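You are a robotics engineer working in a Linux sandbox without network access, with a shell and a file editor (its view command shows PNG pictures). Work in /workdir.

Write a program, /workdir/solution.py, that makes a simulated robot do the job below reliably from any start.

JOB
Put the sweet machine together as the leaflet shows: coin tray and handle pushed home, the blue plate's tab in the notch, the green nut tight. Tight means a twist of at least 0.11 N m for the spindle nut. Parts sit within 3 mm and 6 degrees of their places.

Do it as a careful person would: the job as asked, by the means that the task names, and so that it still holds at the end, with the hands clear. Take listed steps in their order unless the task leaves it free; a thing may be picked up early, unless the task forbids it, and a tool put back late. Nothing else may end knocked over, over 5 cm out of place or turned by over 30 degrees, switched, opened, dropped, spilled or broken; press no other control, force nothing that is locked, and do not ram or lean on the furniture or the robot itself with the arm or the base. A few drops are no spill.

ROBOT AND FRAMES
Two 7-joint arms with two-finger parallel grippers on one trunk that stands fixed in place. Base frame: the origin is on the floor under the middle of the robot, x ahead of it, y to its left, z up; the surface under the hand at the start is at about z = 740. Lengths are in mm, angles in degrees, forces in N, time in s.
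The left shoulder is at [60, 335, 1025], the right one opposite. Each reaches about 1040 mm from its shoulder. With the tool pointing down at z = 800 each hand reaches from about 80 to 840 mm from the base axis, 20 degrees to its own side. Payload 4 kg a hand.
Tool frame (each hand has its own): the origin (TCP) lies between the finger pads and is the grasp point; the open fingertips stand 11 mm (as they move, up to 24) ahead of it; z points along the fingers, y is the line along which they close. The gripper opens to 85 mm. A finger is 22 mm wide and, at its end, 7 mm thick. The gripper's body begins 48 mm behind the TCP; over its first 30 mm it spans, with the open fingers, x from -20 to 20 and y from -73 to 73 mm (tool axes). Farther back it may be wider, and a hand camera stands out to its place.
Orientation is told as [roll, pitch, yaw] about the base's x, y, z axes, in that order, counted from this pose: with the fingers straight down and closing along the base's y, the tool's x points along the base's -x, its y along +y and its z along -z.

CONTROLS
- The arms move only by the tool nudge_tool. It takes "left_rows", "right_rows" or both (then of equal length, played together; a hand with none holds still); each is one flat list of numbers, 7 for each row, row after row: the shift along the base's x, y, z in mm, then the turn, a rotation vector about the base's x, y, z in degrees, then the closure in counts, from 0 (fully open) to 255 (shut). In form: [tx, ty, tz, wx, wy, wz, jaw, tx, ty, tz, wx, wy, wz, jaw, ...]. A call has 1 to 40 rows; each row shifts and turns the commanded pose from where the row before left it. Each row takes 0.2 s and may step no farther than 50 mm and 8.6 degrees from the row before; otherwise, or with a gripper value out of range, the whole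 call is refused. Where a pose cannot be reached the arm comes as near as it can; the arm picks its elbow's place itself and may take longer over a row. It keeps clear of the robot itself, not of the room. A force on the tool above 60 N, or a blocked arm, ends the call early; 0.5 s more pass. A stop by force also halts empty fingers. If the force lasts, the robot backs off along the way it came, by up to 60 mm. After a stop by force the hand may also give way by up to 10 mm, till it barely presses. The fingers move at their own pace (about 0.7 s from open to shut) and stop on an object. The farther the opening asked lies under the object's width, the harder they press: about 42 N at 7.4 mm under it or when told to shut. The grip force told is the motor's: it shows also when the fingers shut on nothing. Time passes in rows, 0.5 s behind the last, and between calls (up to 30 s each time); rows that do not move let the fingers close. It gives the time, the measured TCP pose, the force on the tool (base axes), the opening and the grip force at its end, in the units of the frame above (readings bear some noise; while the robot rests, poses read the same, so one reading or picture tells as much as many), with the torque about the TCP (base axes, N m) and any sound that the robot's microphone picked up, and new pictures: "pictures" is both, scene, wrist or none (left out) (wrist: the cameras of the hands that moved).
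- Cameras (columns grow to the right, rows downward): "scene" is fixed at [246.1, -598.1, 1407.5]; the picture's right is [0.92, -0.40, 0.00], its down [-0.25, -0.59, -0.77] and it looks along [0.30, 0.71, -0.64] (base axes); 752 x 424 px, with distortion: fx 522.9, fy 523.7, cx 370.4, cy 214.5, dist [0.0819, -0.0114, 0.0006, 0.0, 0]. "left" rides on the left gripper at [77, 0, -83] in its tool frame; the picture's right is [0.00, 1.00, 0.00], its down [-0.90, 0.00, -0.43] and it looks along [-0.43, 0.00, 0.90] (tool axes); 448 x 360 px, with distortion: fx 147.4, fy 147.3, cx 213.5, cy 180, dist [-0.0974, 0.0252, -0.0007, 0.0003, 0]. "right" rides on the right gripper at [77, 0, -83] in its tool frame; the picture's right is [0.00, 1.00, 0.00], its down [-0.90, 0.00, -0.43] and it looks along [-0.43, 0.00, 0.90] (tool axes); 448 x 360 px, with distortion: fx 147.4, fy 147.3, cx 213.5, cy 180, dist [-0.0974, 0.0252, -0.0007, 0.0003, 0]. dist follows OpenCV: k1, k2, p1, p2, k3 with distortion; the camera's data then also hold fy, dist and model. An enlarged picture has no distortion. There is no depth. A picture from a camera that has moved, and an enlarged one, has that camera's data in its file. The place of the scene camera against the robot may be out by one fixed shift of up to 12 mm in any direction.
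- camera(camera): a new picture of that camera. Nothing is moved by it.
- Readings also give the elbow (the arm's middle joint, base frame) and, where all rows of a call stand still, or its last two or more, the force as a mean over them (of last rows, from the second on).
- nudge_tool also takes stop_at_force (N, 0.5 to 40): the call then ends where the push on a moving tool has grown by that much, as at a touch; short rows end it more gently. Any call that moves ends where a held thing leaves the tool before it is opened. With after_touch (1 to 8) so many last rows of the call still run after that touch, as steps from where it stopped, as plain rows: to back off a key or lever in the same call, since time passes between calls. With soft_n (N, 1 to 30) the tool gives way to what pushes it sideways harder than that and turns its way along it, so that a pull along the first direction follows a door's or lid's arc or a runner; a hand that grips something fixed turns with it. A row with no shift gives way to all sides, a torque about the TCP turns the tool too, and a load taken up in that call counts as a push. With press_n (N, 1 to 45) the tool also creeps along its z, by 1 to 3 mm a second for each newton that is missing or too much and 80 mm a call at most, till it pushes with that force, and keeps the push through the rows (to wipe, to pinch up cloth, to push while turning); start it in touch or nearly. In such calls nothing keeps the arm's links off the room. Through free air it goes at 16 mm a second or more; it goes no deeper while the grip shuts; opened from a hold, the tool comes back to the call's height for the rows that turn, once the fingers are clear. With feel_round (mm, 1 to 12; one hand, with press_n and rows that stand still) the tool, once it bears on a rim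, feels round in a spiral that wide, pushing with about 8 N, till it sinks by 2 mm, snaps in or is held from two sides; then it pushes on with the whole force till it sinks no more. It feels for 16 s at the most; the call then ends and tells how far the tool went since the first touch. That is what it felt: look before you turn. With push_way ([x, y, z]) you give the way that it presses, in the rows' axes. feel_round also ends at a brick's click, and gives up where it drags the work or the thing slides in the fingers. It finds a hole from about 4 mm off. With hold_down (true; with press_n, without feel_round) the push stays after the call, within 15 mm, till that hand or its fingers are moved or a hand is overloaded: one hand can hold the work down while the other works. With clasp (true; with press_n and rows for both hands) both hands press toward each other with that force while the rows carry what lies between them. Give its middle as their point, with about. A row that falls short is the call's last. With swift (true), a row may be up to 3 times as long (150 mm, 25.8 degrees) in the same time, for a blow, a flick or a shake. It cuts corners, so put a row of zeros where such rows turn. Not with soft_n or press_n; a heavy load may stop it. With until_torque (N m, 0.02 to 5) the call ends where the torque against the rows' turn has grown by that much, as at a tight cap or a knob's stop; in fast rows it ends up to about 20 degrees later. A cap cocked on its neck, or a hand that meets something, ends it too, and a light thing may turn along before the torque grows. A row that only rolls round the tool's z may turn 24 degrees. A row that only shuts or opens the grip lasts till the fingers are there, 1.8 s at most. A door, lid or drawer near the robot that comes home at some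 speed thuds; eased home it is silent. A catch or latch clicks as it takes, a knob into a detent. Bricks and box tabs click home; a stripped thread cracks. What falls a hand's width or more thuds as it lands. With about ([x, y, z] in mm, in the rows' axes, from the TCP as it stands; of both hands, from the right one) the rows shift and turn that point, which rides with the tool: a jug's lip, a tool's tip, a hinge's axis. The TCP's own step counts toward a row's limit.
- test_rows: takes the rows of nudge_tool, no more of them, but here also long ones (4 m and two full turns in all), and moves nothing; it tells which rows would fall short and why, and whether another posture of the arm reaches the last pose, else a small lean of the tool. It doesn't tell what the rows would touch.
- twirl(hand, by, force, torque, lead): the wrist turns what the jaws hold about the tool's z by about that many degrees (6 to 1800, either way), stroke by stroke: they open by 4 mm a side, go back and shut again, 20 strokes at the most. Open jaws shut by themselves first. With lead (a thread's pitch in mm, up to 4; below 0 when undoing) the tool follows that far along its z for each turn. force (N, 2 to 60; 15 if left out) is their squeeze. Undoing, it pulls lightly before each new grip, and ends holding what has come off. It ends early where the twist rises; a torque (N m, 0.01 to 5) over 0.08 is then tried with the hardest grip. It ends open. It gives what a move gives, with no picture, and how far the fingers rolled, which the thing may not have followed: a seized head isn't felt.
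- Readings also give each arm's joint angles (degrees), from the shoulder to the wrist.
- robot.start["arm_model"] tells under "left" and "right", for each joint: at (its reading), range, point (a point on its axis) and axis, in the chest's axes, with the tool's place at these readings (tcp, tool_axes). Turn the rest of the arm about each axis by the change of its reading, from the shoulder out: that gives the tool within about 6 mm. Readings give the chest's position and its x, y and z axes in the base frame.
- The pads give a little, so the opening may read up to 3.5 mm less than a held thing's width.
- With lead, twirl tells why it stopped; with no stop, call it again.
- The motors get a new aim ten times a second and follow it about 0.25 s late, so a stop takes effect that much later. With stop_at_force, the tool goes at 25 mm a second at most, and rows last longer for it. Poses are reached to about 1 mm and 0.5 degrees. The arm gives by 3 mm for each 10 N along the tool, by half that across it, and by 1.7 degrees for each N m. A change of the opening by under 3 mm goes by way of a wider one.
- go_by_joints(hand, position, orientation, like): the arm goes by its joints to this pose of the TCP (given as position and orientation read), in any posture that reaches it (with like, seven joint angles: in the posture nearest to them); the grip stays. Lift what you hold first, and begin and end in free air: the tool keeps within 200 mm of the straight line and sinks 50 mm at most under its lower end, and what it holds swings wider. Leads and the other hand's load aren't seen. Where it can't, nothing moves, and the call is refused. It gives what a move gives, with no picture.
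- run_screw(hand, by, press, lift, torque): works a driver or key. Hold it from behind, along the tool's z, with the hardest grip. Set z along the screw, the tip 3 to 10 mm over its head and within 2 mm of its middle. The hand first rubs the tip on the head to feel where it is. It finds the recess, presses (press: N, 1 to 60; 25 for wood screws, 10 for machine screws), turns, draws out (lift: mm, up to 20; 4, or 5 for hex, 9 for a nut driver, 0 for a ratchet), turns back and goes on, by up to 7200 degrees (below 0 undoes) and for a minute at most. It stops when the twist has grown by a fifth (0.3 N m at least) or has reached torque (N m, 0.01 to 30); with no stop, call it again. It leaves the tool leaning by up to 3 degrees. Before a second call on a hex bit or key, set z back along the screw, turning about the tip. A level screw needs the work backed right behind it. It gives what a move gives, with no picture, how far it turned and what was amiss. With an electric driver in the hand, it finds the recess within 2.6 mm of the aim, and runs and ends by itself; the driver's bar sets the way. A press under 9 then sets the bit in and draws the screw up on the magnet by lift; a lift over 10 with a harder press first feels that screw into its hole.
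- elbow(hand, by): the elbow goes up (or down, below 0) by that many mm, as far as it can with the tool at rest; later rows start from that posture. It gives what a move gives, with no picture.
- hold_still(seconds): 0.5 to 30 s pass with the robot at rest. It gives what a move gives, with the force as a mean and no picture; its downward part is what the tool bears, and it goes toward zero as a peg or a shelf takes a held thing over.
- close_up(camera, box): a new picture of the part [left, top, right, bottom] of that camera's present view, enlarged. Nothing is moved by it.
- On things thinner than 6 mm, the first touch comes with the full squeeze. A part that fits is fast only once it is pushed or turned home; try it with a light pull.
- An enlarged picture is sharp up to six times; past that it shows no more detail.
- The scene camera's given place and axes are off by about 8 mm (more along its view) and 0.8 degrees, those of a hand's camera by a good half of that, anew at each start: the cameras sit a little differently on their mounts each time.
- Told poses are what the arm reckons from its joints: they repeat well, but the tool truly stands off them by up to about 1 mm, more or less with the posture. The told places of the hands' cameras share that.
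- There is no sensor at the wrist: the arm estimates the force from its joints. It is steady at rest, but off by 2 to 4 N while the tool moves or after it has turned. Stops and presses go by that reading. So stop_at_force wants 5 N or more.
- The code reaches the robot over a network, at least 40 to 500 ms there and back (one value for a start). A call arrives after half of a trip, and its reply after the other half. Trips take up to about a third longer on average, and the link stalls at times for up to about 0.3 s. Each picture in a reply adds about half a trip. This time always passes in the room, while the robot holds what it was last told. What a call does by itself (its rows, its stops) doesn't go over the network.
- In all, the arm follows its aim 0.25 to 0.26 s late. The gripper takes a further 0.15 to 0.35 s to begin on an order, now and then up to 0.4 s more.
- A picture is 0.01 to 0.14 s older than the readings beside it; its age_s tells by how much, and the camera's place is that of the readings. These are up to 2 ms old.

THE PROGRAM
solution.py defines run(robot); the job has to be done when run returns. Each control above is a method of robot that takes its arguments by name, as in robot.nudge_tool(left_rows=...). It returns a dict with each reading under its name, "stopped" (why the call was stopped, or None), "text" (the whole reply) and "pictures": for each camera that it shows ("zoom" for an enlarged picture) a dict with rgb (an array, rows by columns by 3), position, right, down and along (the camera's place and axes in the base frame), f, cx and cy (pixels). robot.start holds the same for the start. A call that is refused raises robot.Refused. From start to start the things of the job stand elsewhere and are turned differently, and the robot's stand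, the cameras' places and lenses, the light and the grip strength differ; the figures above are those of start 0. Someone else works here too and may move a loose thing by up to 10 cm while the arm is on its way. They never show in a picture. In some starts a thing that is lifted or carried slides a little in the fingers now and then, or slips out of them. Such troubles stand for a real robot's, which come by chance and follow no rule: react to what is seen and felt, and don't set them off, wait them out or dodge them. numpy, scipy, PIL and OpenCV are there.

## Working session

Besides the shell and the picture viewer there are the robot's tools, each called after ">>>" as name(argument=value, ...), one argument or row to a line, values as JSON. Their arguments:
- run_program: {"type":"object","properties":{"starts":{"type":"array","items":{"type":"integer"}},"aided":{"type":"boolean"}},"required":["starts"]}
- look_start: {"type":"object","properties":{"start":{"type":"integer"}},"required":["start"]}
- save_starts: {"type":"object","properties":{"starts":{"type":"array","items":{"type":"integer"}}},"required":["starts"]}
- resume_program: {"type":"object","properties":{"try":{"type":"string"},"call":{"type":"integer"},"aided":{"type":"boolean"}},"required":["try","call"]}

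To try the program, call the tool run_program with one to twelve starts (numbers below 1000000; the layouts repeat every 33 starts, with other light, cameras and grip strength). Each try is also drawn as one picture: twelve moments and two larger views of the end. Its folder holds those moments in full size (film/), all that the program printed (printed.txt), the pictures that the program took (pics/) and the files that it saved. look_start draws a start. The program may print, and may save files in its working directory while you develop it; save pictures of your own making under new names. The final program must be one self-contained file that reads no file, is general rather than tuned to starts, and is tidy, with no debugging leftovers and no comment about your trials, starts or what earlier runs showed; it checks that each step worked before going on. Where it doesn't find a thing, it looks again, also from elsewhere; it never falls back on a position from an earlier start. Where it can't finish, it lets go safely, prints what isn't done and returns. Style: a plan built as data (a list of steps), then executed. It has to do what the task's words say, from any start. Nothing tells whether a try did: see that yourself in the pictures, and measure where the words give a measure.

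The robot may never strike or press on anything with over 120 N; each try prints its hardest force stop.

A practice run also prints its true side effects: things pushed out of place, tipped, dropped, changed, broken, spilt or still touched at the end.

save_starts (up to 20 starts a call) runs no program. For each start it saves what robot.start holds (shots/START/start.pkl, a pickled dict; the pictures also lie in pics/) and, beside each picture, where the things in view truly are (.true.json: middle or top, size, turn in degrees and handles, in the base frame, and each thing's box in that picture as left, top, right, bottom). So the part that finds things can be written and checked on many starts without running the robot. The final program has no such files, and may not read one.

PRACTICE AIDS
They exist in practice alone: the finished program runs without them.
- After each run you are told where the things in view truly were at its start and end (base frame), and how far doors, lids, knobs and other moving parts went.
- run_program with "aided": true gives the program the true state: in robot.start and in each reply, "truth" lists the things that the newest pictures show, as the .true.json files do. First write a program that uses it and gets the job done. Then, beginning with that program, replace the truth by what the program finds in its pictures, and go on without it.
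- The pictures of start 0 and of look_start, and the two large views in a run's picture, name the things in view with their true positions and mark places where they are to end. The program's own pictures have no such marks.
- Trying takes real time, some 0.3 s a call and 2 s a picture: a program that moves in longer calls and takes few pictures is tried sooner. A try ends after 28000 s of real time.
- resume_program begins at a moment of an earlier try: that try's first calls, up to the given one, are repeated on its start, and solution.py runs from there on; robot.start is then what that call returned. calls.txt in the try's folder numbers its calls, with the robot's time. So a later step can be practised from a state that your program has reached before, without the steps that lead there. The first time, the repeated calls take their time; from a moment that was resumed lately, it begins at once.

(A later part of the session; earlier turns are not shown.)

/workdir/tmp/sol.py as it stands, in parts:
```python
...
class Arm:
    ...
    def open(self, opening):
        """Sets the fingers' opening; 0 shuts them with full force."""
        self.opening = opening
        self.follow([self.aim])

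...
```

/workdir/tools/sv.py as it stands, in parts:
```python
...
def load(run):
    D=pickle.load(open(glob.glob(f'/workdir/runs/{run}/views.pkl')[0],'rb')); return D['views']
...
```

View /workdir/runs/073_start23/film.png

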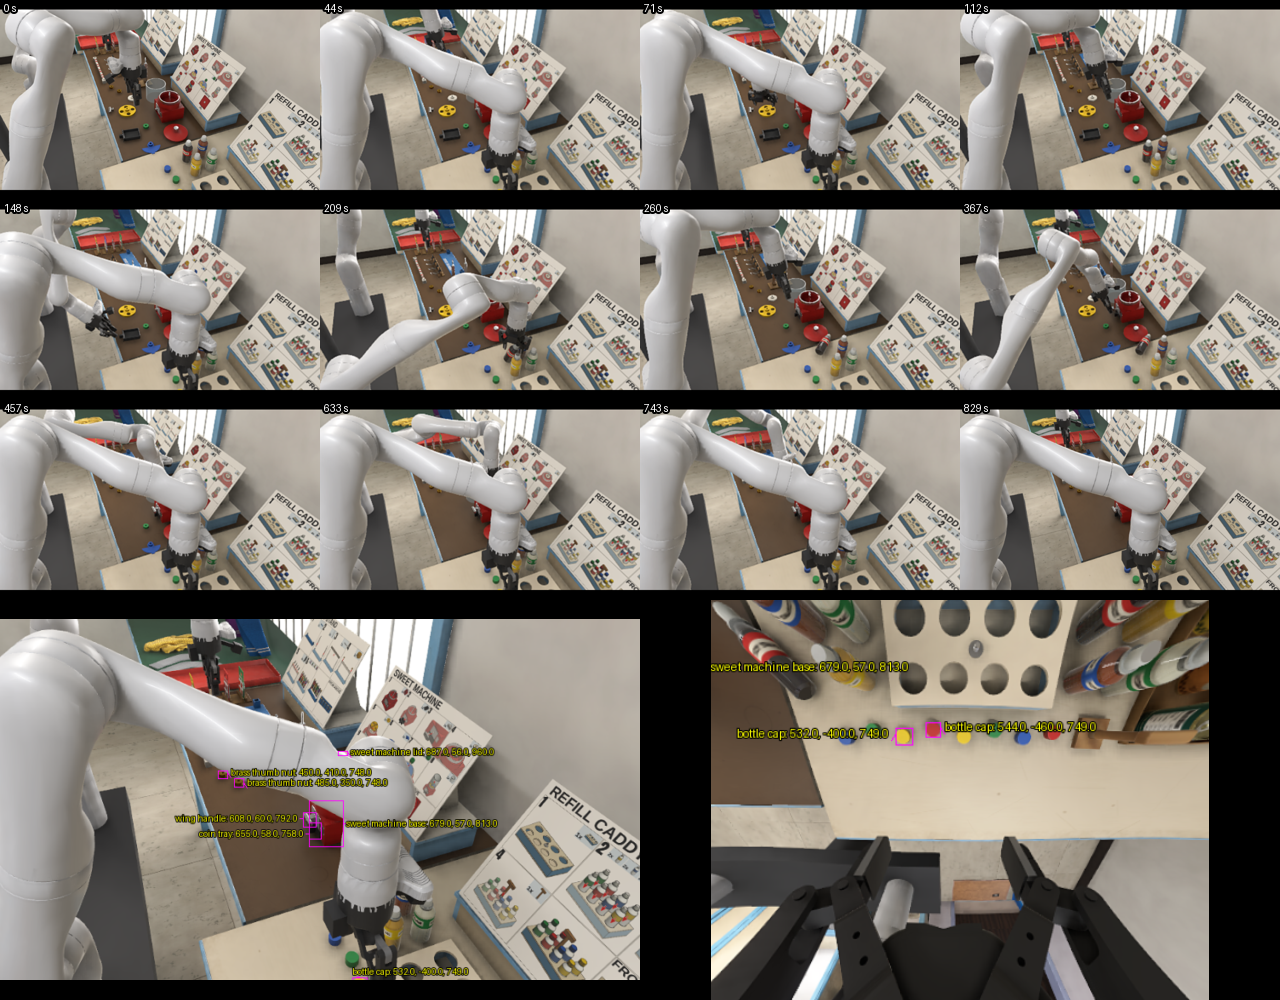

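```bash
cd /workdir && sed -n 1,400p src/f_task.py
```

```text
# ---------------------------------------------------------------- the work

Load = namedtuple("Load", "part grasp held")
Gate = namedtuple("Gate", "before after")

# Where each part is lined up and where it is then brought, as shifts from its seat.
GATES = {
    TRAY: [Gate((0, -83.5, 1.2), (0, 0, 0.1))],
    HANDLE: [Gate((0, -18, 0), (0, 0, 0))],
    GEAR: [Gate((0, 0, 73), (0, 0, 0))],
    WHEEL: [Gate((0, 0, 55), (0, 0, 0))],
    PLATE: [Gate((0, 0, 33), (0, 0, 20)), Gate((0, 0, 8), (0, 0, 0))],
    NUT: [Gate((0, 0, 18), (0, 0, 7.5))],
    GLOBE: [Gate((0, 0, 15.5), (0, 0, 0))],
    LID: [Gate((0, 0, 11), (0, 0, 0))],
}
ENTRIES = {TRAY: (0, -RUNS[TRAY], 1.2), HANDLE: (0, -RUNS[HANDLE], 0), GLOBE: (0, 0, 58)}

# Sideways shifts at which a part is tried at a gate, in turn.
TRIES = [(0, 0), (0, 0.9), (0, -0.9), (0.8, 0), (-0.8, 0), (0, 1.8), (0, -1.8), (0.8, 1), (-0.8, -1), (-0.8, 1),
         (0.8, -1), (0, 2.7), (0, -2.7), (1.6, 0), (-1.6, 0)]

# How a part may have slid between the fingers: across them, along them, and tipped.
SLIDES, SINKS, TIPS = np.arange(-10.5, 11, 1.5), np.arange(-7.5, 8, 2.5), (-15, -10, -6, -3, 0, 3, 6, 10, 15)

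STATIONS = [("right", pointing((490, -120, 1070), 0, 11)), ("left", pointing((490, 180, 1070), 0, 11)),
            ("left", pointing((600, 150, 1050), 0, 20)), ("left", pointing((400, 330, 1050), 0, 15)),
            ("right", pointing((600, -130, 1050), 0, 20)), ("right", pointing((400, -290, 1050), 0, 15)),
            ("right", pointing((370, 20, 1020), 0, 10))]
# Heading from the arm's own bearing, tilt and height of the views that measure a camera's mount.
MOUNT_VIEWS = ((0, 20, 280), (-85, 0, 200), (-85, 15, 80), (0, 0, 80), (85, 15, 80), (85, 0, 200))

PITCH, THREAD, TIGHT = 1.25, 6 * 360, 0.11
ROLL_LIMIT = 155
EMPTY_GAP = 1.5


def entry_of(part):
    return ENTRIES.get(part, GATES[part][0].before)


def host_of(part):
    return GLOBE if part is LID else BASE


class Assembly:
    def __init__(self, robot):
        self.robot = robot
        self.arms = {side: Arm(robot, side) for side in ("right", "left")}
        self.layout = Layout(list(self.arms.values()))
        self.frames = self.layout.frames
        self.arm, self.load, self.doubtful, self.screwed = None, None, None, 0.0
        self.fitted, self.calibrated, self.kept_free = [], [], ~self.layout.strange
        self.disturbed, self.lost = set(), set()

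    def loose(self):
        return [part for part in PARTS if part is not BASE and part not in self.fitted]

    # ------------------------------------------------------------ moving

    def use(self, arm):
        """Makes an arm the working one; the other goes out of the way."""
        if arm is not self.arm:
            for self.arm in self.arms.values():
                if self.arm is not arm:
                    self.travel(self.arm.rest)
            self.arm = arm

    def way_to(self, goal):
        """A path up, across and down to a tool pose that the arm can follow from its posture, if there is one."""
        arm, step = self.arm, 22 if self.load else 35
        goal, body = arm.within_reach(goal), hand_skin(round(max(arm.opening, arm.gap)))
        if self.load:
            body = np.vstack([body, carry(self.load.held, self.load.part.skin)])
        for winding in arm.windings(goal):
            across = self.layout.lifted_clear([arm.aim] + between(arm.aim, goal, step, winding), body, bool(self.load))
            path = [arm.within_reach(tool) for ends in pairwise([arm.aim, *across, goal, goal])
                    for tool in between(*ends, 1.3 * step)]
            if arm.can_follow(path):
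                return path
        return None

    def travel(self, goal):
        """Goes through free air to a tool pose, unwinding the arm first where it needs that."""
        arm = self.arm
        if length(arm.aim[:3, 3] - arm.tool[:3, 3]) > 3:
            arm.aim = arm.tool
        path = self.way_to(goal) if self.load or not arm.is_wound() else None
        if not path:
            arm.unwind()
            path = self.way_to(goal)
        self.checked(arm.follow(path) if path else "the arm finds no way to go")

    def checked(self, stopped):
        """Raises where a move was stopped or the fingers no longer hold their part as they should."""
        if self.load and abs(self.arm.gap - self.load.grasp.grip.width) > 3.5:
            raise Trouble(f"the {self.load.part.name} is not firm in the fingers")
        if stopped:
            raise Trouble(stopped)

    # ------------------------------------------------------------ looking

    def view_of(self, part, frame, margin=15):
        screens = self.layout.screens(part)
        if self.load and self.load.part is not part and self.load.part.opaque:
            screens.append((self.load.part.bulk, self.arm.tool @ self.load.held))
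        return self.arm.look_at(carry(frame, part.middle), part.size + margin, screens)

    def place(self, part, frame):
        """Notes where a part is; what is fitted to the base moves with it."""
        if part is BASE:
            for rider in self.fitted:
                self.frames[rider] = frame @ inverse(self.frames[BASE]) @ self.frames[rider]
        self.frames[part] = frame

    def sightings(self, view, part, spot, rests):
        """The ways in which a part may lie at a spot, as far as a view bears them out.

        From above an upturned nut shows the upright outline as well, so there a fallen pose wins a near tie.
        A part that was disturbed and has since been missed may be perched on something.
        """
        spread, depths = (ON_TABLE, (0,)) if self.arm in self.calibrated else (UPRIGHT, (-9, 0, 9))
        for rest, depth in product(rests, depths):
            (score, frame), fallen = recognise(view, part, raised(spot, depth) @ rest, 15, spread), lean_of(rest) > 1
            if score > (CERTAIN if fallen else SURE):
                yield Sighting(score * (1.13 if fallen and part is NUT else 1), at_height(frame, TABLE + rest[2, 3]))
        if part in self.lost:
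            yield recognise_perched(view, part, [spot @ perch for perch in part.perches])

    def search(self, part, wide, to_beat=0.0):
        """Looks closely at the likeliest places in a wide view; gives the merit of the best find so far."""
        rests = part.rests if part in self.disturbed else part.rests[:1]
        options = candidates(wide, part, rests)
        for option in options[:3]:
            middle = carry(option.frame, part.middle)
            if (option.score > max(0.15, 0.7 * options[0].score, to_beat) and abs(middle[1] - wide.camera[1, 3]) < 200
                    and not any(length(middle[:2] - carry(frame, other.middle)[:2]) < 0.7 * other.radius
                                for other, frame in self.frames.items() if other.radius > part.radius)):
                view = self.view_of(part, option.frame)
                for score, frame in self.sightings(view, part, flat(*middle[:2], TABLE), rests):
                    if option.score * score > to_beat and (
                            part is BASE or view.shows(carry(frame, part.skin)).mean() > 0.6):
                        to_beat = option.score * score
                        self.place(part, frame)
        return to_beat

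    def survey(self):
        """Finds the base and every loose part, from as many places as that takes."""
        merits, views = {part: 0.0 for part in [BASE] + self.loose()}, []
        for side, station in STATIONS:
            self.use(self.arms[side])
            self.arm.opening = 85
            self.travel(station)
            views.append(self.arm.look_wide())
            merits = {part: self.search(part, views[-1], merit) for part, merit in merits.items()}
            missing = [part for part in merits if not merits[part] and not (part is BASE and GEAR in self.fitted)]
            if len(views) > 1 and not missing:
                return self.layout.map_table(views)
        if self.disturbed:
            self.lost |= self.disturbed & set(missing)
            self.disturbed |= set(missing) - {BASE}
        raise Trouble("found no " + ", no ".join(part.name for part in missing))

    def measure(self, part, swing=20):
        """Looks at a part where it should be, else round about; gives how far it was from there."""
        before = self.frames[part]
        view = self.view_of(part, before)
        found = recognise(view, part, before, 15, swing=swing)
        if part in self.lost:
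            found = best([found, recognise_perched(view, part, [before], swing)])
        if found.score > SURE:
            self.place(part, found.frame)
        elif part in self.fitted or not self.search(part, self.arm.look_wide()):
            self.lost |= self.disturbed.intersection([part], self.loose())
            raise Trouble(f"the {part.name} is not where it was")
        return length(carry(self.frames[part], part.skin) - carry(before, part.skin)).max()

    def measure_load(self):
        """Looks how the held part lies in the fingers; one that goes in from the front has to hang level."""
        part, tool = self.load.part, self.arm.tool
        before = tool @ self.load.held
        view, pivot = self.view_of(part, before, 8), before @ self.load.grasp.grip.pivot

        def best_of(spread, sinks=(0,), tips=(0,)):
            guesses = [shifted(pivot, (x, 0, z, 0, tip, 0)) @ before for x, z, tip in product(SLIDES, sinks, tips)]
            return best_fit(view, part, [before] + likeliest(view, part, guesses), spread, pivot)

        if part in RUNS:
            found, needed = best_of(HELD_LEVEL), max(0.65, best_of(HELD_TIPPED, tips=TIPS).score - 0.2)
        else:
            found, needed = best_fit(view, part, [before], HELD_ANYHOW, pivot), 0.5
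            if found.score < 0.9:
                found = best_of(HELD_ANYHOW, SINKS, TIPS)
        if found.score < needed:
            raise Trouble(f"the {part.name} does not lie in the fingers as it should")
        self.load = self.load._replace(held=inverse(tool) @ found.frame)

    def calibrate(self, side):
        """Finds how a hand's camera sits on its mount, from views all round one part."""
        arm = self.arms[side]
        self.use(arm)
        part = min((WHEEL, PLATE), key=lambda target: length(self.frames[target][:3, 3] - arm.shoulder))
        frame, views = self.frames[part], []
        middle = carry(frame, part.middle)
        for heading, tilt, height in MOUNT_VIEWS:
            tool = pointing(middle, arm.bearing(pointing(middle)) + heading, tilt) @ flat(x=-height / 4, z=-height)
            while self.layout.crowding(arm.within_reach(tool), 85) > 0.3:
                tool = raised(tool, 15)
            self.travel(raised(tool, 10))
            views.append(self.view_of(part, frame, 20))
        frame, change = fit(views, part, frame, ON_TABLE + MOUNT_PLAY, (12, 10, 8, 6, 4, 3, 2, 1.3, 0.8, 0.5, 0.5))
        for view in views:
            view.camera = view.camera @ pose(change[6:9], change[9:])
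        if min(agreement(view, part, frame) for view in views) < 0.5:
            raise Trouble(f"the {side} camera's views of the {part.name} disagree")
        arm.mount = arm.mount @ pose(change[6:9], change[9:])
        self.calibrated.append(arm)

    # ------------------------------------------------------------ taking and putting down

    def take(self, part, choose):
        """Grips a part by the grasp that choose gives for where it lies, after a close look."""
        for _ in range(4):
            grasp = choose()
            if np.isinf(grasp.cost):
                raise Trouble(f"cannot get at the {part.name}")
            self.use(grasp.arm)
            self.arm.opening = grasp.grip.opening
            back = RUN_UP + 10 if lean_of(self.frames[part]) > 45 else 0
            self.travel(raised(self.frames[part] @ grasp.grip.tool @ flat(z=-back), HOVER))
            if self.measure(BASE if part in RUNS and part in self.fitted else part) < 8:
                break
        else:
            raise Trouble(f"the {part.name} does not stay put")
        tool = self.frames[part] @ grasp.grip.tool
        self.arm.settle(self.arm.within_reach(tool @ flat(z=-RUN_UP)), tool[:3, 2])
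        self.checked(self.arm.move(tool, 5, stop_at_force=14))
        self.arm.open(0)
        x, _, z = carry(inverse(self.arm.tool), tool[:3, 3])
        self.load = Load(part, grasp, pose((x, 0, z)) @ inverse(grasp.grip.hold))
        self.checked(None)

    def lift(self):
        del self.frames[self.load.part]
        self.disturbed.add(self.load.part)
        self.lost.discard(self.load.part)
        self.checked(self.arm.move(raised(self.arm.aim, 12), 4))

    def let_go(self):
        """Eases off, opens the fingers and draws them clear."""
        arm, load = self.arm, self.load
        self.place(load.part, arm.tool @ load.held)
        self.load = None
        give = (arm.tool - arm.aim)[:3, 3]
        if np.abs(give).max() > 1:
            arm.move(pose(give - np.clip(give, -0.7, 0.7)) @ arm.aim)
        self.draw_back(load.grasp.grip.opening)

    def draw_back(self, opening):
        arm = self.arm
        arm.open(opening)
        path = [arm.within_reach(arm.aim @ flat(z=-back)) for back in (3, 8, 16, 28, 42, HOVER, HOVER)]
        self.checked(arm.follow(path))

    def put_down(self, spot):
        self.travel(raised(spot, 40) @ inverse(self.load.held))
        self.arm.move(raised(spot, -1) @ inverse(self.load.held), 4, stop_at_force=12)
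        self.checked(None)
        part = self.load.part
        self.let_go()
        self.frames[part] = spot
        if lean_of(spot) < 1:
            self.measure(part)
        else:
            self.survey()

    def seat(self, part):
        return flat(*self.frames[host_of(part)][:2, 3], TABLE, yaw_of(self.frames[BASE])) @ part.seat

    def fitting_grasp(self, part, frame):
        route = [self.seat(part) @ pose(shift) for shift in (entry_of(part), GATES[part][-1].after)]
        return self.layout.best_grasp(part, frame, route, self.arm)

    def shift_aside(self, part, suits=lambda spot: True, rests=(0,)):
        """Moves a part to the nearest free spot that suits, turned so that it is easy to take again."""
        rescuing = lean_of(self.frames[part]) > 45 or not self.layout.can_take(part, {})
        for spot in chain(*(self.layout.free_spots(part, self.frames[part], self.kept_free, rest) for rest in rests)):
            def choose():
                return self.layout.best_grasp(part, self.frames[part], [spot], self.arm, rescuing)

            if choose().cost < np.inf and suits(spot):
                self.take(part, choose)
                self.lift()
                return self.put_down(spot @ self.load.grasp.spin)
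        raise Trouble(f"no room to move the {part.name} to")

    def make_way(self, part):
        """Where a neighbour keeps the hands from a part, moves the neighbour aside."""
        if not self.layout.can_take(part, {}, rescuing=True):
            for other in self.loose():
                if other is not part and self.layout.can_take(part, {other: flat()}, rescuing=True):
                    return self.shift_aside(other, lambda spot: self.layout.can_take(part, {other: spot}, True))

    def stand_up(self, part):
        """Brings a fallen part upright, by way of its other rests where one grip cannot do it."""
        def effort(frame):
            goals = [flat(*carry(frame, part.middle)[:2], TABLE, yaw) @ rest
                     for rest, yaw in product(part.rests, (90, 180, 270)) if lean_of(rest) < lean_of(frame) - 60]
            return min((self.layout.best_grasp(part, frame, [goal], self.arm, True).cost for goal in goals), default=0)

        def suits(spot):
            return all(effort(shifted(pose(spot[:3, 3]), (0, 0, 0, 0, 0, yaw)) @ spot) < np.inf for yaw in (-8, 8))

        self.frames[part] = min((self.frames[part] @ end for end in part.ends), key=effort)
        for _ in part.rests:
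            self.shift_aside(part, suits, range(len(part.rests)))
            if lean_of(self.frames[part]) < 45:
                return
        raise Trouble(f"the {part.name} does not come upright")

    # ------------------------------------------------------------ the base

    def make_room(self):
        """Brings the base within reach with its front to the robot, and clears the tray's way."""
        for _ in range(10):
            stand = self.layout.best_stand(self.loose())
            if stand.frame is None:
                raise Trouble("there is no place for the base")
            self.kept_free = stand.room
            stays = stand.frame is self.frames[BASE]
            for part in stand.blockers:
                self.make_way(part)
                self.shift_aside(part, lambda spot: self.layout.can_take(part, {part: spot, BASE: stand.frame}))
            self.kept_free = np.zeros_like(stand.room)
            if stays:
                return
            if not stand.blockers:
                self.drag(stand.frame)
        raise Trouble("the base does not go where it is needed")

    def drag(self, stand):
        """Slides the base by its rim toward a stand, first shifting and then turning it, as far as one grip allows."""
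        def course():
            halfway = flat(*stand[:3, 3], yaw_of(self.frames[BASE]))
            return (glide(self.frames[BASE], halfway, int(length(stand[:3, 3] - self.frames[BASE][:3, 3]) / 15) + 2)
                    + glide(halfway, stand, int(abs(wrap(yaw_of(stand) - yaw_of(halfway))) / 12) + 2)[1:])

        def costs(arm, grip):
            each = np.array([arm.strain(raised(frame @ grip.tool, 25))
                             + self.layout.crowding(frame @ grip.tool, grip.opening, BASE) for frame in course()])
            return each[np.isfinite(np.cumsum(each))]

        def choose():
            options = [(arm, grip, costs(arm, grip)) for arm, grip in product(self.arms.values(), BASE.grips)]
            return min((Grasp(grip.cost + each.max() - len(each) / 2 if len(each) > 1 else np.inf, arm, grip, None)
                        for arm, grip, each in options), key=lambda grasp: grasp.cost)

        self.take(BASE, choose)
        arm, grip = self.arm, self.load.grasp.grip
        path = [arm.aim]
        for frame in course()[:len(costs(arm, grip))]:
            path += between(path[-1], raised(frame @ grip.tool, 4), 5, turn_step=5)
        arm.follow(path + [raised(path[-1], -4)], stop_at_force=38)
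        self.let_go()
        self.place(BASE, flat(*self.frames[BASE][:2, 3], TABLE, yaw_of(self.frames[BASE])))
        self.measure(BASE, swing=40)

    # ------------------------------------------------------------ fitting

    def lay_ready(self, part):
        """Sees to it that a loose part lies so that one grip can bring it to its seat."""
        self.make_way(part)
        if lean_of(self.frames[part]) > 45:
            self.stand_up(part)
        if np.isinf(self.fitting_grasp(part, self.frames[part]).cost):
            self.shift_aside(part, lambda spot: self.fitting_grasp(part, spot).cost < np.inf)

    def fit_part(self, part):
        """Takes a part, lines it up by eye and slides it onto its seat."""
        if part not in self.fitted:
            self.lay_ready(part)
        self.take(part, lambda: self.fitting_grasp(part, self.frames[part]))
        self.doubtful = part
        started = part in self.fitted
        if started:
            self.fitted.remove(part)
            del self.frames[part]
        else:
            self.lift()
            self.bring()
        home = started and part in RUNS and self.push(self.tool_at((0, 0, 0)), self.seat(part)[:3, 1]) < 2.2
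        if not home and not all(self.pass_gate(gate) for gate in GATES[part]):
            self.arm.move(self.tool_at(entry_of(part)), 5)
            raise Trouble(f"the {part.name} does not go in")
        self.fitted.append(part)
        self.let_go()
        if part in RUNS and not started:
            return self.keep_home(part, leeway=1.5)
        self.verify(part, GATES[part][-1].after)
        self.doubtful = None
```

```bash
cd /workdir && cat src/d_arm.py src/e_plan.py
```

```text
# ---------------------------------------------------------------- the arms

class Trouble(Exception):
    """Something that a step needs did not come about."""


UPPER_ARM, FOREARM, WRIST_TO_TCP = 420.8, 314.4, 309.5
NEAREST, FARTHEST = 265.0, 722.0
FELL_SHORT = "the arm fell short"


def raised(frame, height):
    return pose(height * UP) @ frame


def at_height(frame, height):
    return raised(frame, height - frame[2, 3])


def heading_of(tool):
    """How far a tool is turned about the upright, whatever its lean."""
    return np.degrees(np.arctan2(tool[1, 0] + tool[0, 1], tool[0, 0] - tool[1, 1]))


def between(start, goal, step, winding=None, turn_step=7.5):
    """Tool poses along a straight line; on the way the tool turns about the upright by winding."""
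    winding = wrap(heading_of(goal) - heading_of(start)) if winding is None else winding
    shift, lean = goal[:3, 3] - start[:3, 3], turn_of(flat(yaw=-winding) @ goal @ inverse(start))
    rows = int(max(length(shift) / step, np.hypot(winding, length(lean)) / turn_step)) + 1
    return [flat(*(start[:3, 3] + share * shift), share * winding) @ pose(turn=share * lean) @ pose(turn=turn_of(start))
            for share in np.arange(1, rows + 1) / rows]


class Arm:
    """One arm with its hand and camera: tool is the measured pose, aim the commanded one."""

    def __init__(self, robot, side):
        self.robot, self.side, self.outward = robot, side, 1 if side == "left" else -1
        self.shoulder = np.array([60.0, 335.0 * self.outward, 1025.0])
        self.rest = pointing((470, 490 * self.outward, 1010))
        self.note(robot.start)
        self.aim, self.opening = self.tool, self.gap
        self.lens = robot.start["pictures"][side]
        self.bracket, self.mount = inverse(self.tool) @ camera_pose(self.lens), np.eye(4)

    def note(self, reply):
        turn = Rotation.from_euler("xyz", reply[self.side + "_orientation"], degrees=True)
        self.tool = pose(reply[self.side + "_position"], turn.as_rotvec(degrees=True)) @ pose(turn=(0, 180, 0))
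        self.gap, self.joints = reply[self.side + "_finger_gap"], reply[self.side + "_joint angles"]
        self.twist, self.roll = reply[self.side + "_ft_torque"][2], self.outward * self.joints[6]

    def wrist(self, tool):
        """From the shoulder to the middle of the wrist."""
        return tool[:3, 3] - WRIST_TO_TCP * tool[:3, 2] - self.shoulder

    def bearing(self, tool):
        x, y, _ = self.wrist(tool)
        return np.degrees(np.arctan2(y, x))

    def strain(self, tool):
        """How awkward a pose is for the arm; infinite where it is out of reach."""
        wrist = self.wrist(tool)
        distance, bearing = length(wrist), self.bearing(tool)
        roll = abs(wrap(heading_of(tool) - bearing))
        if not NEAREST < distance < FARTHEST or roll > 145 or wrist[0] < 120:
            return np.inf
        slope = np.arcsin(wrist[2] / distance) - np.arccos(
            (FOREARM ** 2 + distance ** 2 - UPPER_ARM ** 2) / (2 * FOREARM * distance))
        bend = np.degrees(np.arccos(tool[:3, 2] @ (np.cos(slope) * around(bearing) + np.sin(slope) * UP)))
        if bend > 108:
            return np.inf
        stretch = ramp(distance, 670, FARTHEST) + ramp(distance, 330, NEAREST)
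        return stretch + ramp(roll, 60, 145) ** 2 + ramp(bend, 20, 0)

    def within_reach(self, tool):
        """The pose, shifted level as far as is needed to bring it within the arm's length."""
        x, y, z = self.wrist(tool)
        limits = np.sqrt(np.maximum(np.array([NEAREST, FARTHEST]) ** 2 - z ** 2, 0))
        return pose((np.clip(np.hypot(x, y), *limits) - np.hypot(x, y)) * around(self.bearing(tool))) @ tool

    def windings(self, goal):
        """The two ways to turn to a goal's heading; first that which leaves the last joint nearer its middle."""
        roll = -self.outward * (self.joints[6] + 0.5 * self.joints[4]) + self.bearing(self.tool) - self.bearing(goal)
        short = wrap(heading_of(goal) - heading_of(self.aim))
        return sorted((short, short - np.copysign(360, short)), key=lambda winding: abs(roll + winding))

    def rows(self, start, path):
        jaw = int(np.clip(round(3 * (85 - self.opening)), 0, 255))
        return {self.side + "_rows": [
            float(number) for before, after in zip([start] + path, path)
            for number in (*(after[:3, 3] - before[:3, 3]), *turn_of(after @ inverse(before)), jaw)]}

    def can_follow(self, path):
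        stride = len(path) // 40 + 1
        return "every row is in reach" in self.robot.test_rows(**self.rows(self.aim, path[::-stride][::-1]))

    def follow(self, path, **options):
        """Goes through tool poses, a row for each; gives why it stopped early, if it did."""
        for first in range(0, len(path), 40):
            piece = path[first:first + 40]
            reply = self.robot.nudge_tool(**self.rows(self.aim, piece), **options)
            self.note(reply)
            left_over = inverse(self.tool) @ piece[-1]
            astray = "out of reach" in reply["text"] or length(left_over[:3, 3]) > 15 or length(turn_of(left_over)) > 6
            self.aim = self.tool if reply["stopped"] or astray else piece[-1]
            if reply["stopped"] or astray:
                return reply["stopped"] or FELL_SHORT
        return None

    def move(self, goal, step=20, **options):
        return self.follow(between(self.aim, goal, step) + [goal], **options)

    def is_wound(self):
        return max(abs(self.joints[2]), abs(self.joints[4])) > 75

    def unwind(self):
        """Goes up into free air and stretches the wrist there, so that all joints can come back to their middles."""
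        high = at_height(self.aim, max(TABLE + 330, self.aim[2, 3]))
        self.follow([self.within_reach(tool) for tool in between(self.aim, high, 25)])
        self.note(self.robot.go_by_joints(hand=self.side, position=[650, 335 * self.outward, 1125],
                                          orientation=[0, 50, 180], like=[0, 10, 0, 105, 0, 20, 0]))
        self.aim = self.tool

    def settle(self, goal, way):
        """Comes up to a pose in free air along a way, and again with less left over to the side."""
        for _ in range(3):
            run_up = [pose(-back * way) @ goal for back in (4, 2, 0, 0)]
            stopped = self.follow(between(self.aim, run_up[0], 5) + run_up)
            if stopped not in (None, FELL_SHORT):
                raise Trouble(stopped)
            left_over = goal[:3, 3] - self.tool[:3, 3]
            self.aim = pose(-left_over) @ goal
            if length(np.cross(left_over, way)) < 0.5:
                break

    def open(self, opening):
        """Sets the fingers' opening; 0 shuts them with full force."""
        self.opening = opening
        self.follow([self.aim])

    def look(self, bounds, screens):
        picture = self.robot.close_up(camera=self.side, box=[float(edge) for edge in bounds])["pictures"]["zoom"]
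        return View(picture, self.mount, [(finger_shape(self.gap, 1.5), self.tool), *screens])

    def look_wide(self):
        height, width = self.lens["rgb"].shape[:2]
        return self.look((self.lens["cx"] - 0.325 * width, 0, self.lens["cx"] + 0.325 * width, 0.65 * height), ())

    def look_at(self, point, radius, screens):
        """An enlarged view of a ball around a point."""
        local = carry(inverse(self.tool @ self.bracket @ self.mount), point)
        ray, size = local[:2] / local[2], np.array(self.lens["rgb"].shape[1::-1])
        bent = ray * np.polyval([*self.lens["dist"][1::-1], 1], ray @ ray)
        half = size * np.clip(radius * self.lens["f"] / local[2] / size[1], 1 / 12, 0.4)
        middle = np.clip(bent * self.lens["f"] + (self.lens["cx"], self.lens["cy"]), half, size - half)
        return self.look((*(middle - half), *(middle + half)), screens)


# ---------------------------------------------------------------- choosing grasps and places

Grasp = namedtuple("Grasp", "cost arm grip spin")
Stand = namedtuple("Stand", "cost frame room blockers")

HOVER, RUN_UP = 55.0, 32.0
TALLEST_STRANGER = TABLE + 215
RUNS = {TRAY: 108.0, HANDLE: 22.0}
BASE_OUTLINE = [(-68, -68, 0), (-25, -94, 0), (25, -94, 0), (68, -68, 0), (68, 68, 0), (-68, 68, 0)]


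def cells_of(points):
    return np.clip(np.round((points - GRID[0, 0])[..., :2] / CELL), 0, np.array(GRID.shape[:2]) - 1).astype(np.int32)


def cover(points):
    """The table's cells within the outline of these points."""
    outline = cv2.convexHull(cells_of(points)[:, ::-1].copy())
    return cv2.fillConvexPoly(np.zeros(GRID.shape[:2], np.uint8), outline, 1) > 0


def depth_in(cells):
    return CELL * np.minimum(cv2.distanceTransform(cells.astype(np.uint8), cv2.DIST_L2, 5), 250)


def lookup(cells, points):
    return cells[tuple(np.moveaxis(cells_of(points), -1, 0))]


def glide(start, goal, number):
    """Level poses from one to another."""
    shift, turn = goal[:3, 3] - start[:3, 3], wrap(yaw_of(goal) - yaw_of(start))
    return [flat(*(start[:3, 3] + share * shift), yaw_of(start) + share * turn) for share in np.linspace(0, 1, number)]


def bother(parts):
    """What it costs to move these parts aside."""
    return sum(0.6 + (part.size / 55) ** 3 for part in parts)


class Layout:
    """Where the parts are, where the table is bare, and where things of no concern to the job may stand."""

    def __init__(self, arms):
        self.arms, self.frames = arms, {}
        self.bare_depth, self.strange_depth = np.zeros(GRID.shape[:2]), np.full(GRID.shape[:2], 99.0)
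        self.strange, self.work_area = self.strange_depth > 0, None

    def map_table(self, views):
        skins = [carry(frame, part.skin) for part, frame in self.frames.items()]
        under = np.any([cover(points) for points in skins], 0)
        hidden = np.any([cover(view.on_level(view.pixels(points), TABLE)) for view in views for points in skins], 0)
        bare = depth_in(~under) < 10
        for view in views:
            shade = np.log(sample(view.image, view.pixels(GRID)) + 8)
            even = cv2.morphologyEx(shade, cv2.MORPH_GRADIENT, np.ones((3, 3))).max(-1) < 0.22
            bare |= even & (colour_map(view, BARE) > 0.5)
        free = cv2.medianBlur((bare | (depth_in(~hidden) < 14)).astype(np.uint8), 5) > 0
        regions = cv2.connectedComponents((depth_in(free) > 12).astype(np.uint8))[1]
        free = depth_in(~np.isin(regions, regions[under & (regions > 0)])) < 14
        if self.work_area is None:
            self.work_area = cover(np.vstack(skins + [arm.shoulder for arm in self.arms]))
        outside = depth_in(~self.work_area)
        self.strange = depth_in(~free) > CELL
        self.bare_depth = depth_in(free & (depth_in(~bare) < 10) & (outside < 45))
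        self.strange_depth = depth_in(~(self.work_area | (free & bare))) + 0.3 * outside

    def cells_under(self, part):
        return cover(carry(self.frames[part], part.skin))

    def screens(self, seen):
        return [(part.bulk, frame) for part, frame in self.frames.items() if part is not seen and part.opaque]

    def clearance(self, points, ignored=None):
        """How near points come to the parts, up to 40."""
        least = 40.0
        for part, frame in self.frames.items():
            near = points[length(points - carry(frame, part.middle)) < part.size + least]
            if part is not ignored and len(near):
                least = min(least, distance_to(part.bulk, carry(inverse(frame), near)).min())
        return least

    def straying(self, points):
        """How far low points reach in among things that are not the job's."""
        return lookup(self.strange_depth, points[points[:, 2] < TALLEST_STRANGER]).max(initial=0)

    def crowding(self, tool, opening, ignored=None):
        """How cramped the hand is in a pose; infinite where it would touch, or lie low among strange things."""
        points = carry(tool, hand_skin(opening))
        room, straying = self.clearance(points, ignored), self.straying(points)
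        if room < 1.5 or points[:, 2].min() < TABLE - 1 or (lean_of(tool) < 135 and straying > 20):
            return np.inf
        return 3 * ramp(room, 15, 0) ** 2 + straying / 20

    def lifted_clear(self, path, body, low):
        """A path of the tool, raised so that the body it carries clears everything; if low, no sooner than need be."""
        allowed = max(self.straying(carry(end, body)) for end in (path[0], path[-1])) + 10
        ends, heights = (path[0][2, 3], path[-1][2, 3]), []
        for tool in path:
            for height in count(min(ends), 10):
                points = carry(at_height(tool, height), body)
                if points[:, 2].min() > TABLE + 20 and self.straying(points) <= allowed and self.clearance(points) > 18:
                    heights.append(height)
                    break
        if not low:
            return [at_height(tool, max(tool[2, 3], *heights)) for tool in path]
        heights = np.max([[ends[0]] + heights[:-1], heights, heights[1:] + [ends[1]]], 0)
        heights = np.minimum(np.maximum.accumulate(heights), np.maximum.accumulate(heights[::-1])[::-1])
        return [at_height(tool, height) for tool, height in zip(path, heights)]

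    def best_grasp(self, part, frame, route, favourite, rescuing=False):
        """The easiest way to take a part from a pose along a route of poses, spun as its symmetry allows."""
        known, spins = {}, range(0, 360, max(part.period, 30))

        def cost(arm, tool, opening):
            key = arm.side, (np.round(tool, 2) + 0.0).tobytes()
            if key not in known:
                strain = max(arm.strain(tool), arm.strain(raised(tool, 25)))
                known[key] = strain if np.isinf(strain) else strain + self.crowding(tool, opening, part)
            return known[key]

        chosen = Grasp(np.inf, None, None, None)
        for arm, grip in product(self.arms, part.grips + (part.rescues if rescuing else [])):
            taking = grip.cost + cost(arm, frame @ grip.tool, grip.opening) + 0.3 * (arm is not favourite)
            for spin in spins if taking < chosen.cost else ():
                tools = [goal @ flat(yaw=spin) @ grip.hold for goal in route]
                total = (taking + max(cost(arm, tool, grip.opening) for tool in tools)
                         + abs(wrap(heading_of(tools[0]) - heading_of(frame @ grip.tool))) / 360)
                if total < chosen.cost:
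                    chosen = Grasp(total, arm, grip, flat(yaw=spin))
        return chosen

    def can_take(self, part, moves, rescuing=False):
        """Tells whether a hand could get at a part once some parts have moved to other poses."""
        trial = copy(self)
        trial.frames = self.frames | moves
        frame = trial.frames[part]
        return trial.best_grasp(part, frame, [frame], None, rescuing or lean_of(frame) > 45).cost < np.inf

    def free_spots(self, part, frame, kept_free, rest=0):
        """Poses for a part on bare table, clear of the others and of the cells kept free; the handiest first."""
        taken = np.any([self.cells_under(other) for other in self.frames if other is not part], 0)
        room = np.minimum(np.minimum(depth_in(~taken), self.bare_depth), depth_in(~kept_free) + 9)
        middles, found = GRID[::3, ::3][room[::3, ::3] > 20], []
        handiest = 180 if rest else -90 if part in RUNS else yaw_of(frame)
        for turn in (0, 30, -30, 60, -60, 90, -90) if rest or part.period == 360 else (0,):
            lying = flat(yaw=handiest + turn) @ part.rests[rest]
            least = lookup(room, middles + carry(lying, part.skin)[:, None]).min(0, initial=99)
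            costs = length((middles - frame[:3, 3])[:, :2]) / 150 + 3 * ramp(least, 35, 10) + abs(turn) / 90
            found += [(cost, middle, lying) for cost, middle in zip(costs[least > 10], middles[least > 10])]
        found.sort(key=lambda option: option[0])
        return [pose(middle) @ lying for _, middle, lying in found[:60] + found[60:3000:20]]

    def stand_strain(self, stand, part):
        """How awkward a part is to put on, in its first grip, with the base standing so."""
        frame = pose(stand[:3, 3] + 25 * UP) if part is NUT else stand
        tools = [frame @ flat(y=-run) @ part.seat @ part.grips[0].tool for run in (RUNS.get(part, 0), 0)]
        return (min(max(arm.strain(tool) for tool in tools) for arm in self.arms) / 2
                + self.straying(carry(tools[0], hand_skin(32))) / 30)

    def best_stand(self, loose):
        """Where the base should stand for the next steps, the cells which that needs, and the parts in the way.

        While the tray is loose the front has to be free; after that the nut has to be in reach from straight above.
        """
        base = self.frames[BASE]
        options = [(0.0, base)] + [
            (1.5 + np.hypot(x, y) / 80 + abs(wrap(yaw - yaw_of(base))) / 120, flat(*(base[:3, 3] + (x, y, 0)), yaw))
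            for x, y, yaw in product(range(-160, 61, 20), range(-120, 121, 20), (yaw_of(base), *range(-150, -29, 15)))]
        cells = {part: self.cells_under(part) for part in loose}
        chosen = Stand(np.inf, None, None, None)
        for cost, stand in sorted(options, key=lambda option: option[0]):
            if cost >= chosen.cost:
                break
            slack = 0 if stand is base else 8
            nut_cost = self.stand_strain(pose((slack, 0, 0)) @ stand, NUT)
            if TRAY in loose:
                cost += min(nut_cost, 2.5) + self.stand_strain(stand, TRAY) + self.stand_strain(stand, HANDLE)
            else:
                cost += nut_cost + self.stand_strain(stand, HANDLE)
            if cost >= chosen.cost:
                continue
            lane, elbow_room = (cover(carry(stand, bar(half + slack, -run - slack, -60, 0, 1).corners))
                                & (TRAY in loose) for half, run in ((41, 200), (75, 300)))
            poses = [base] + glide(flat(*stand[:3, 3], yaw_of(base)), stand, 9)
            swept = cover(np.vstack([carry(frame, BASE_OUTLINE) for frame in poses])) & (stand is not base)
            barred = {TRAY: swept, GLOBE: swept | elbow_room, LID: swept | elbow_room}
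            blockers = [part for part in loose if np.any(cells[part] & barred.get(part, swept | lane))]
            cost += np.sum(self.strange & (swept | lane)) / 3
            if stand is not base and cost + bother(blockers) < chosen.cost:
                blockers += [part for part in loose if part not in blockers
                             and not self.can_take(part, {BASE: stand}) and self.can_take(part, {})]
            cost += bother(blockers)
            if cost < chosen.cost and all(self.free_spots(part, self.frames[part], swept | lane) for part in blockers):
                chosen = Stand(cost, stand, swept | lane, sorted(blockers, key=lambda part: -part.size))
        return chosen
```

```bash
cd /workdir; ls runs/073_start23/pics | wc -l; ls runs/073_start23/pics | head -6; python3 - <<'E'
import glob,json,numpy as np
for f in sorted(glob.glob('runs/073_start23/pics/*.json'))[:3]:
    print(f, str(json.load(open(f)))[:400])
E
awk '$2>185 && $2<300' runs/073_start23/calls.txt | awk '{printf "%s:%s:%s ", $1,$2,substr($4,1,5)}' | cut -c1-2500; echo; cat src/z_dev.py; cat tools/brief.sh; cat tools/sv.py
```

```text
274
000_left.json
000_left.png
000_right.json
000_right.png
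000_scene.json
000_scene.png
runs/073_start23/pics/000_left.json {'position': [363.8, 316.9, 1159.8], 'right': [-0.0012, 1.0, -0.001], 'down': [0.9028, 0.0016, 0.4301], 'along': [0.4301, -0.0004, -0.9028], 'f': 147.4, 'cx': 213.5, 'cy': 180.0, 'fy': 147.3, 'dist': [-0.0974, 0.0252, -0.0007, 0.0003, 0], 'model': 'radial', 'age_s': 0.035}
runs/073_start23/pics/000_right.json {'position': [363.7, -127.9, 1140.2], 'right': [-0.0004, 1.0, -0.0005], 'down': [0.9031, 0.0006, 0.4294], 'along': [0.4294, -0.0002, -0.9031], 'f': 147.4, 'cx': 213.5, 'cy': 180.0, 'fy': 147.3, 'dist': [-0.0974, 0.0252, -0.0007, 0.0003, 0], 'model': 'radial', 'age_s': 0.033}
runs/073_start23/pics/000_scene.json {'position': [234.8, -839.5, 1612.8], 'right': [0.9242, -0.3818, 0.0], 'down': [-0.2326, -0.5631, -0.7929], 'along': [0.3028, 0.7329, -0.6093], 'f': 562.0, 'cx': 370.4, 'cy': 214.5, 'fy': 562.8, 'dist': [0.0819, -0.0114, 0.0006, 0.0, 0], 'model': 'radial', 'age_s': 0.084}
102:188.3:go_by 103:188.6:test_ 104:192.7:nudge 105:193.0:close 106:194.3:close 107:194.8:test_ 108:196.4:nudge 109:196.7:close 110:198.0:close 111:198.5:test_ 112:203.1:nudge 113:203.4:test_ 114:207.9:nudge 115:208.2:close 116:208.7:close 117:209.4:close 118:210.7:nudge 119:212.9:nudge 120:213.1:test_ 121:216.7:nudge 122:216.9:close 123:218.4:close 124:220.2:close 125:221.3:close 126:222.5:close 127:223.4:close 128:224.2:test_ 129:227.7:nudge 130:228.0:test_ 131:231.3:nudge 132:231.6:close 133:233.0:close 134:233.8:close 135:235.1:close 136:236.5:close 137:237.4:test_ 138:240.8:nudge 139:241.0:test_ 140:245.5:nudge 141:245.8:close 142:246.4:close 143:247.8:nudge 144:249.9:nudge 145:250.2:test_ 146:253.8:nudge 147:254.0:close 148:255.2:close 149:257.2:close 150:258.4:close 151:259.5:close 152:260.4:test_ 153:264.0:nudge 154:264.2:test_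 155:267.6:nudge 156:267.8:close 157:269.2:close 158:270.0:close 159:271.4:close 160:273.0:test_ 161:275.1:nudge 162:275.4:close 163:277.1:close 164:280.2:test_ 165:283.2:nudge 166:283.4:close 167:285.9:close 168:286.7:test_ 169:290.7:nudge 170:292.6:nudge 171:294.7:nudge 172:295.0:test_ 173:298.3:nudge 174:298.6:test_ 



# ---- development logging (not part of the final program)
import pickle as _pk, time as _tm, traceback as _tb
_S = dict(t=0, calls=0, depth=0, views=[], t0=_tm.time(), truth={}, job=None, troubles=0)
_TN = {BASE:'sweet machine base',TRAY:'coin tray',HANDLE:'wing handle',GEAR:'drive gear',WHEEL:'pocket wheel',PLATE:'cover plate',NUT:'spindle nut',GLOBE:'sweet machine globe',LID:'sweet machine lid'}
def _f(a, n=1): return '[' + ' '.join('%.*f' % (n, x) for x in np.ravel(a)) + ']'
def _P(F):
    if F is None: return 'None'
    return _f(F[:3,3]) + (' h%.1f t%.1f' % (heading_of(F), 180-lean_of(F)) if F[2,2] < 0 else ' y%.1f l%.1f' % (yaw_of(F), lean_of(F)))
def _s(a):
    if isinstance(a, Part): return a.name
    if isinstance(a, Arm): return a.side
    if isinstance(a, np.ndarray): return _P(a) if a.shape == (4,4) else _f(a) if a.size < 13 else 'arr'
    if isinstance(a, float): return '%.2f' % a
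    if isinstance(a, Stand): return 'Stand(%.1f %s %s)' % (a.cost, _P(a.frame), _s(a.blockers))
    if isinstance(a, (list, tuple)): return '(' + ','.join(map(_s, a)) + ')' if len(a) < 8 else 'list%d' % len(a)
    return str(a)[:90] if isinstance(a, (str, int, type(None), np.bool_)) else '.'
def _log(*a):
    with open('trace.txt', 'a') as f: print('%6.1f %4d %4d %s' % (_S['t'], _tm.time()-_S['t0'], _S['calls'], ' '*_S['depth']) + ' '.join(map(str, a)), file=f)
def _wrap(cls, name):
    fn = getattr(cls, name)
    def w(self, *a, **k):
        _log('>', name, *map(_s, a)); _S['depth'] += 1
        try: r = fn(self, *a, **k)
        except Trouble as e:
            if not hasattr(e, 'seen'): e.seen = 1; _log('TROUBLE', e); _S['troubles'] += 1
            raise
        finally: _S['depth'] -= 1
        if r is not None: _log('<', name, _s(r))
        if name == 'measure_load':
            d = self.load.held @ self.load.grasp.grip.tool; _log('  HELD', self.load.part.name, _f(self.load.held[:3,3]-inverse(self.load.grasp.grip.tool)[:3,3], 2), _f(turn_of(d)))
        return r
    setattr(cls, name, w)
for _n in [n for n in vars(Assembly) if not n.startswith('_') and n not in ('use','checked','view_of','place','route','fitting_grasp','search','tool_at','seat','way_to','over_nut','sunk','loose')]: _wrap(Assembly, _n)
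_wrap(Layout, 'best_stand'); _wrap(Arm, 'unwind')
PLAN = [st._replace(action=getattr(Assembly, st.action.__name__)) for st in PLAN]
_vi = View.__init__
def _vinit(self, picture, mount, screens=()):
    _vi(self, picture, mount, screens); self.n = len(_S['views']); j = _S['job']
    _S['views'].append(dict(pic={**picture, 'rgb': cv2.imencode('.png', picture['rgb'])[1]}, mount=mount, tool=j.arm.tool, gap=j.arm.gap, side=j.arm.side, fits=[], t=_S['t'],
        frames={p.name: F.copy() for p, F in j.frames.items()}, load=j.load and (j.load.part.name, j.load.held, j.load.grasp.grip.tool), truth=dict(_S['truth'])))
View.__init__ = _vinit
_bf = best_fit
def best_fit(view, part, guesses, spread, pivot=None):
    r = _bf(view, part, guesses, spread, pivot)
    _S['views'][view.n]['fits'].append((part.name, r.score, r.frame, guesses[0] if len(guesses) else None, spread))
    t = _S['truth'].get(_TN[part]); e = ''
    if t and r.frame is not None: e = 'TRUE d%s y%.0f l%.0f' % (_f(carry(r.frame, part.middle*(1,1,0))[:2]-t['centre'][:2]), t['yaw'], t['tilt']) + ' z%.0f' % t['foot_top_z'][0]
    _log('  FIT v%d' % view.n, part.name, '%.2f' % r.score, _P(r.frame), 'n%d' % len(guesses), e)
    return r
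_ft = fit
def fit(views, part, guess, spread, reaches, pivot=None):
    r = _ft(views, part, guess, spread, reaches, pivot)
    if len(spread) > 6: _log('  MOUNT', _f(r[1], 2))
    return r
class _Robot:
    def __init__(self, r): self.r = r; self.start = r.start; self.Refused = r.Refused
    def __getattr__(self, name):
        def call(**k):
            try: r = getattr(self.r, name)(**k)
            except self.r.Refused as e: _log('REFUSED', name, e); raise
            _S['calls'] += 1; _S['t'] = r.get('t', _S['t'])
            if r.get('truth'): _S['truth'].update({t['name']: t for t in r['truth']})
            if name == 'test_rows' and 'every row is in reach' not in r: _log('  TEST', r['text'][:260].replace('\n', ' '))
            if name in ('nudge_tool', 'go_by_joints', 'hold_still'):
                h = k.get('hand') or ('left' if 'left_rows' in k else 'right' if 'right_rows' in k else _S['job'].arm.side); rows = np.reshape(k.get(h+'_rows', []), (-1, 7))
                x = [(q, r[q]) for q in r if not q.startswith(('stopped','left_','right_','chest','right joints','left joints')) and q not in ('text','pictures','truth','t')]
                _log('  .', name[0], h[0], len(rows), _f(rows[:, :3].sum(0)), {q: v for q, v in k.items() if 'rows' not in q and np.size(v) == 1} or '', '->', _f(r[h+'_position']), _f(r[h+'_orientation']), 'e', _f(np.array(r[h+'_position'])-_S['job'].arms[h].aim[:3,3]-rows[:, :3].sum(0)), 'F', _f(r[h+'_ft_force'], 0), 'Tz', r[h+'_ft_torque'][2], 'g', r[h+'_finger_gap'], '%.0f' % r[h+'_gripper_force'], 'q', _f(r[h+'_joint angles'], 0), (r['stopped'] or '')[11:100], x or '')
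            return r
        return call
_ai = Assembly.__init__
def _ainit(self, robot): _S['job'] = self; _ai(self, robot)
Assembly.__init__ = _ainit
_run = run
def run(robot):
    try: _run(_Robot(robot))
    except Exception: _log(_tb.format_exc()); print(_tb.format_exc()[-700:])
    finally:
        L = _S['job'].layout
        _pk.dump(dict(views=_S['views'], maps=(L.bare_depth, L.strange_depth, L.strange)), open('views.pkl', 'wb')); print('t', _S['t'], 'real', round(_tm.time()-_S['t0']), 'views', len(_S['views']))
#!/bin/bash
# brief.sh RUN t0 t1: trace with the best fit of each view and no survey detail
/workdir/tools/tr.sh $1 $2 $3 | awk '/> survey/{sv=1} /> fit_part|> shift|> take|TROUBLE/{sv=0} /FIT/{for(i=5;i<9;i++) if($i ~ /^[01]\.[0-9][0-9]$/) sc=$i+0; if($4==last){if(sc>best){best=sc;s=$0}; next} if(s&&(best>0.6||!psv))print s; last=$4; best=sc; s=$0; psv=sv; next} {if(s&&(best>0.6||!psv))print s; s=""; if(!(sv&&/ \. [ng] /))print}' | grep -v "> lift\|> draw\|> push\|> free_hand\|> face\|seating\|> let_go\|> bring"
# sv.py run views... : overlays of logged fits
from dev import *
PN={p.name:p for p in PARTS}
def load(run):
    D=pickle.load(open(glob.glob(f'/workdir/runs/{run}/views.pkl')[0],'rb')); return D['views']
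def view(d,skip=None):
    pic={**d['pic'],'rgb':cv2.imdecode(d['pic']['rgb'],1)}
    sc=[(finger_shape(d['gap'],1.5),d['tool'])]
    seen=skip or (d['fits'][0][0] if d['fits'] else None)
    if seen:
        sc+=[(PN[n].bulk,F) for n,F in d['frames'].items() if n!=seen and n!='globe']
        if d['load'] and d['load'][0] not in(seen,'globe'): sc.append((PN[d['load'][0]].bulk,d['tool']@d['load'][1]))
    return View(pic,d['mount'],sc)
if __name__=='__main__':
    ims=[];raw=False
    for a in sys.argv[1:]:
        if a=='raw': raw=not raw
        elif 'start' in a: V=load(a)
        else:
            for i in range(int(a.split('-')[0]),int(a.split('-')[-1])+1):
                d=V[i]; v=view(d); f=d['fits'][-1:] 
                ims.append(label(draw(v,[] if raw else [(PN[x[0]],x[2]) for x in f],1),'v%d %s'%(i,' '.join('%s %.2f'%x[:2] for x in f))))
    mont(ims,'/workdir/tmp/a.png',min(len(ims),4 if len(ims)!=6 else 3),1 if len(ims)<=6 else .8)
```

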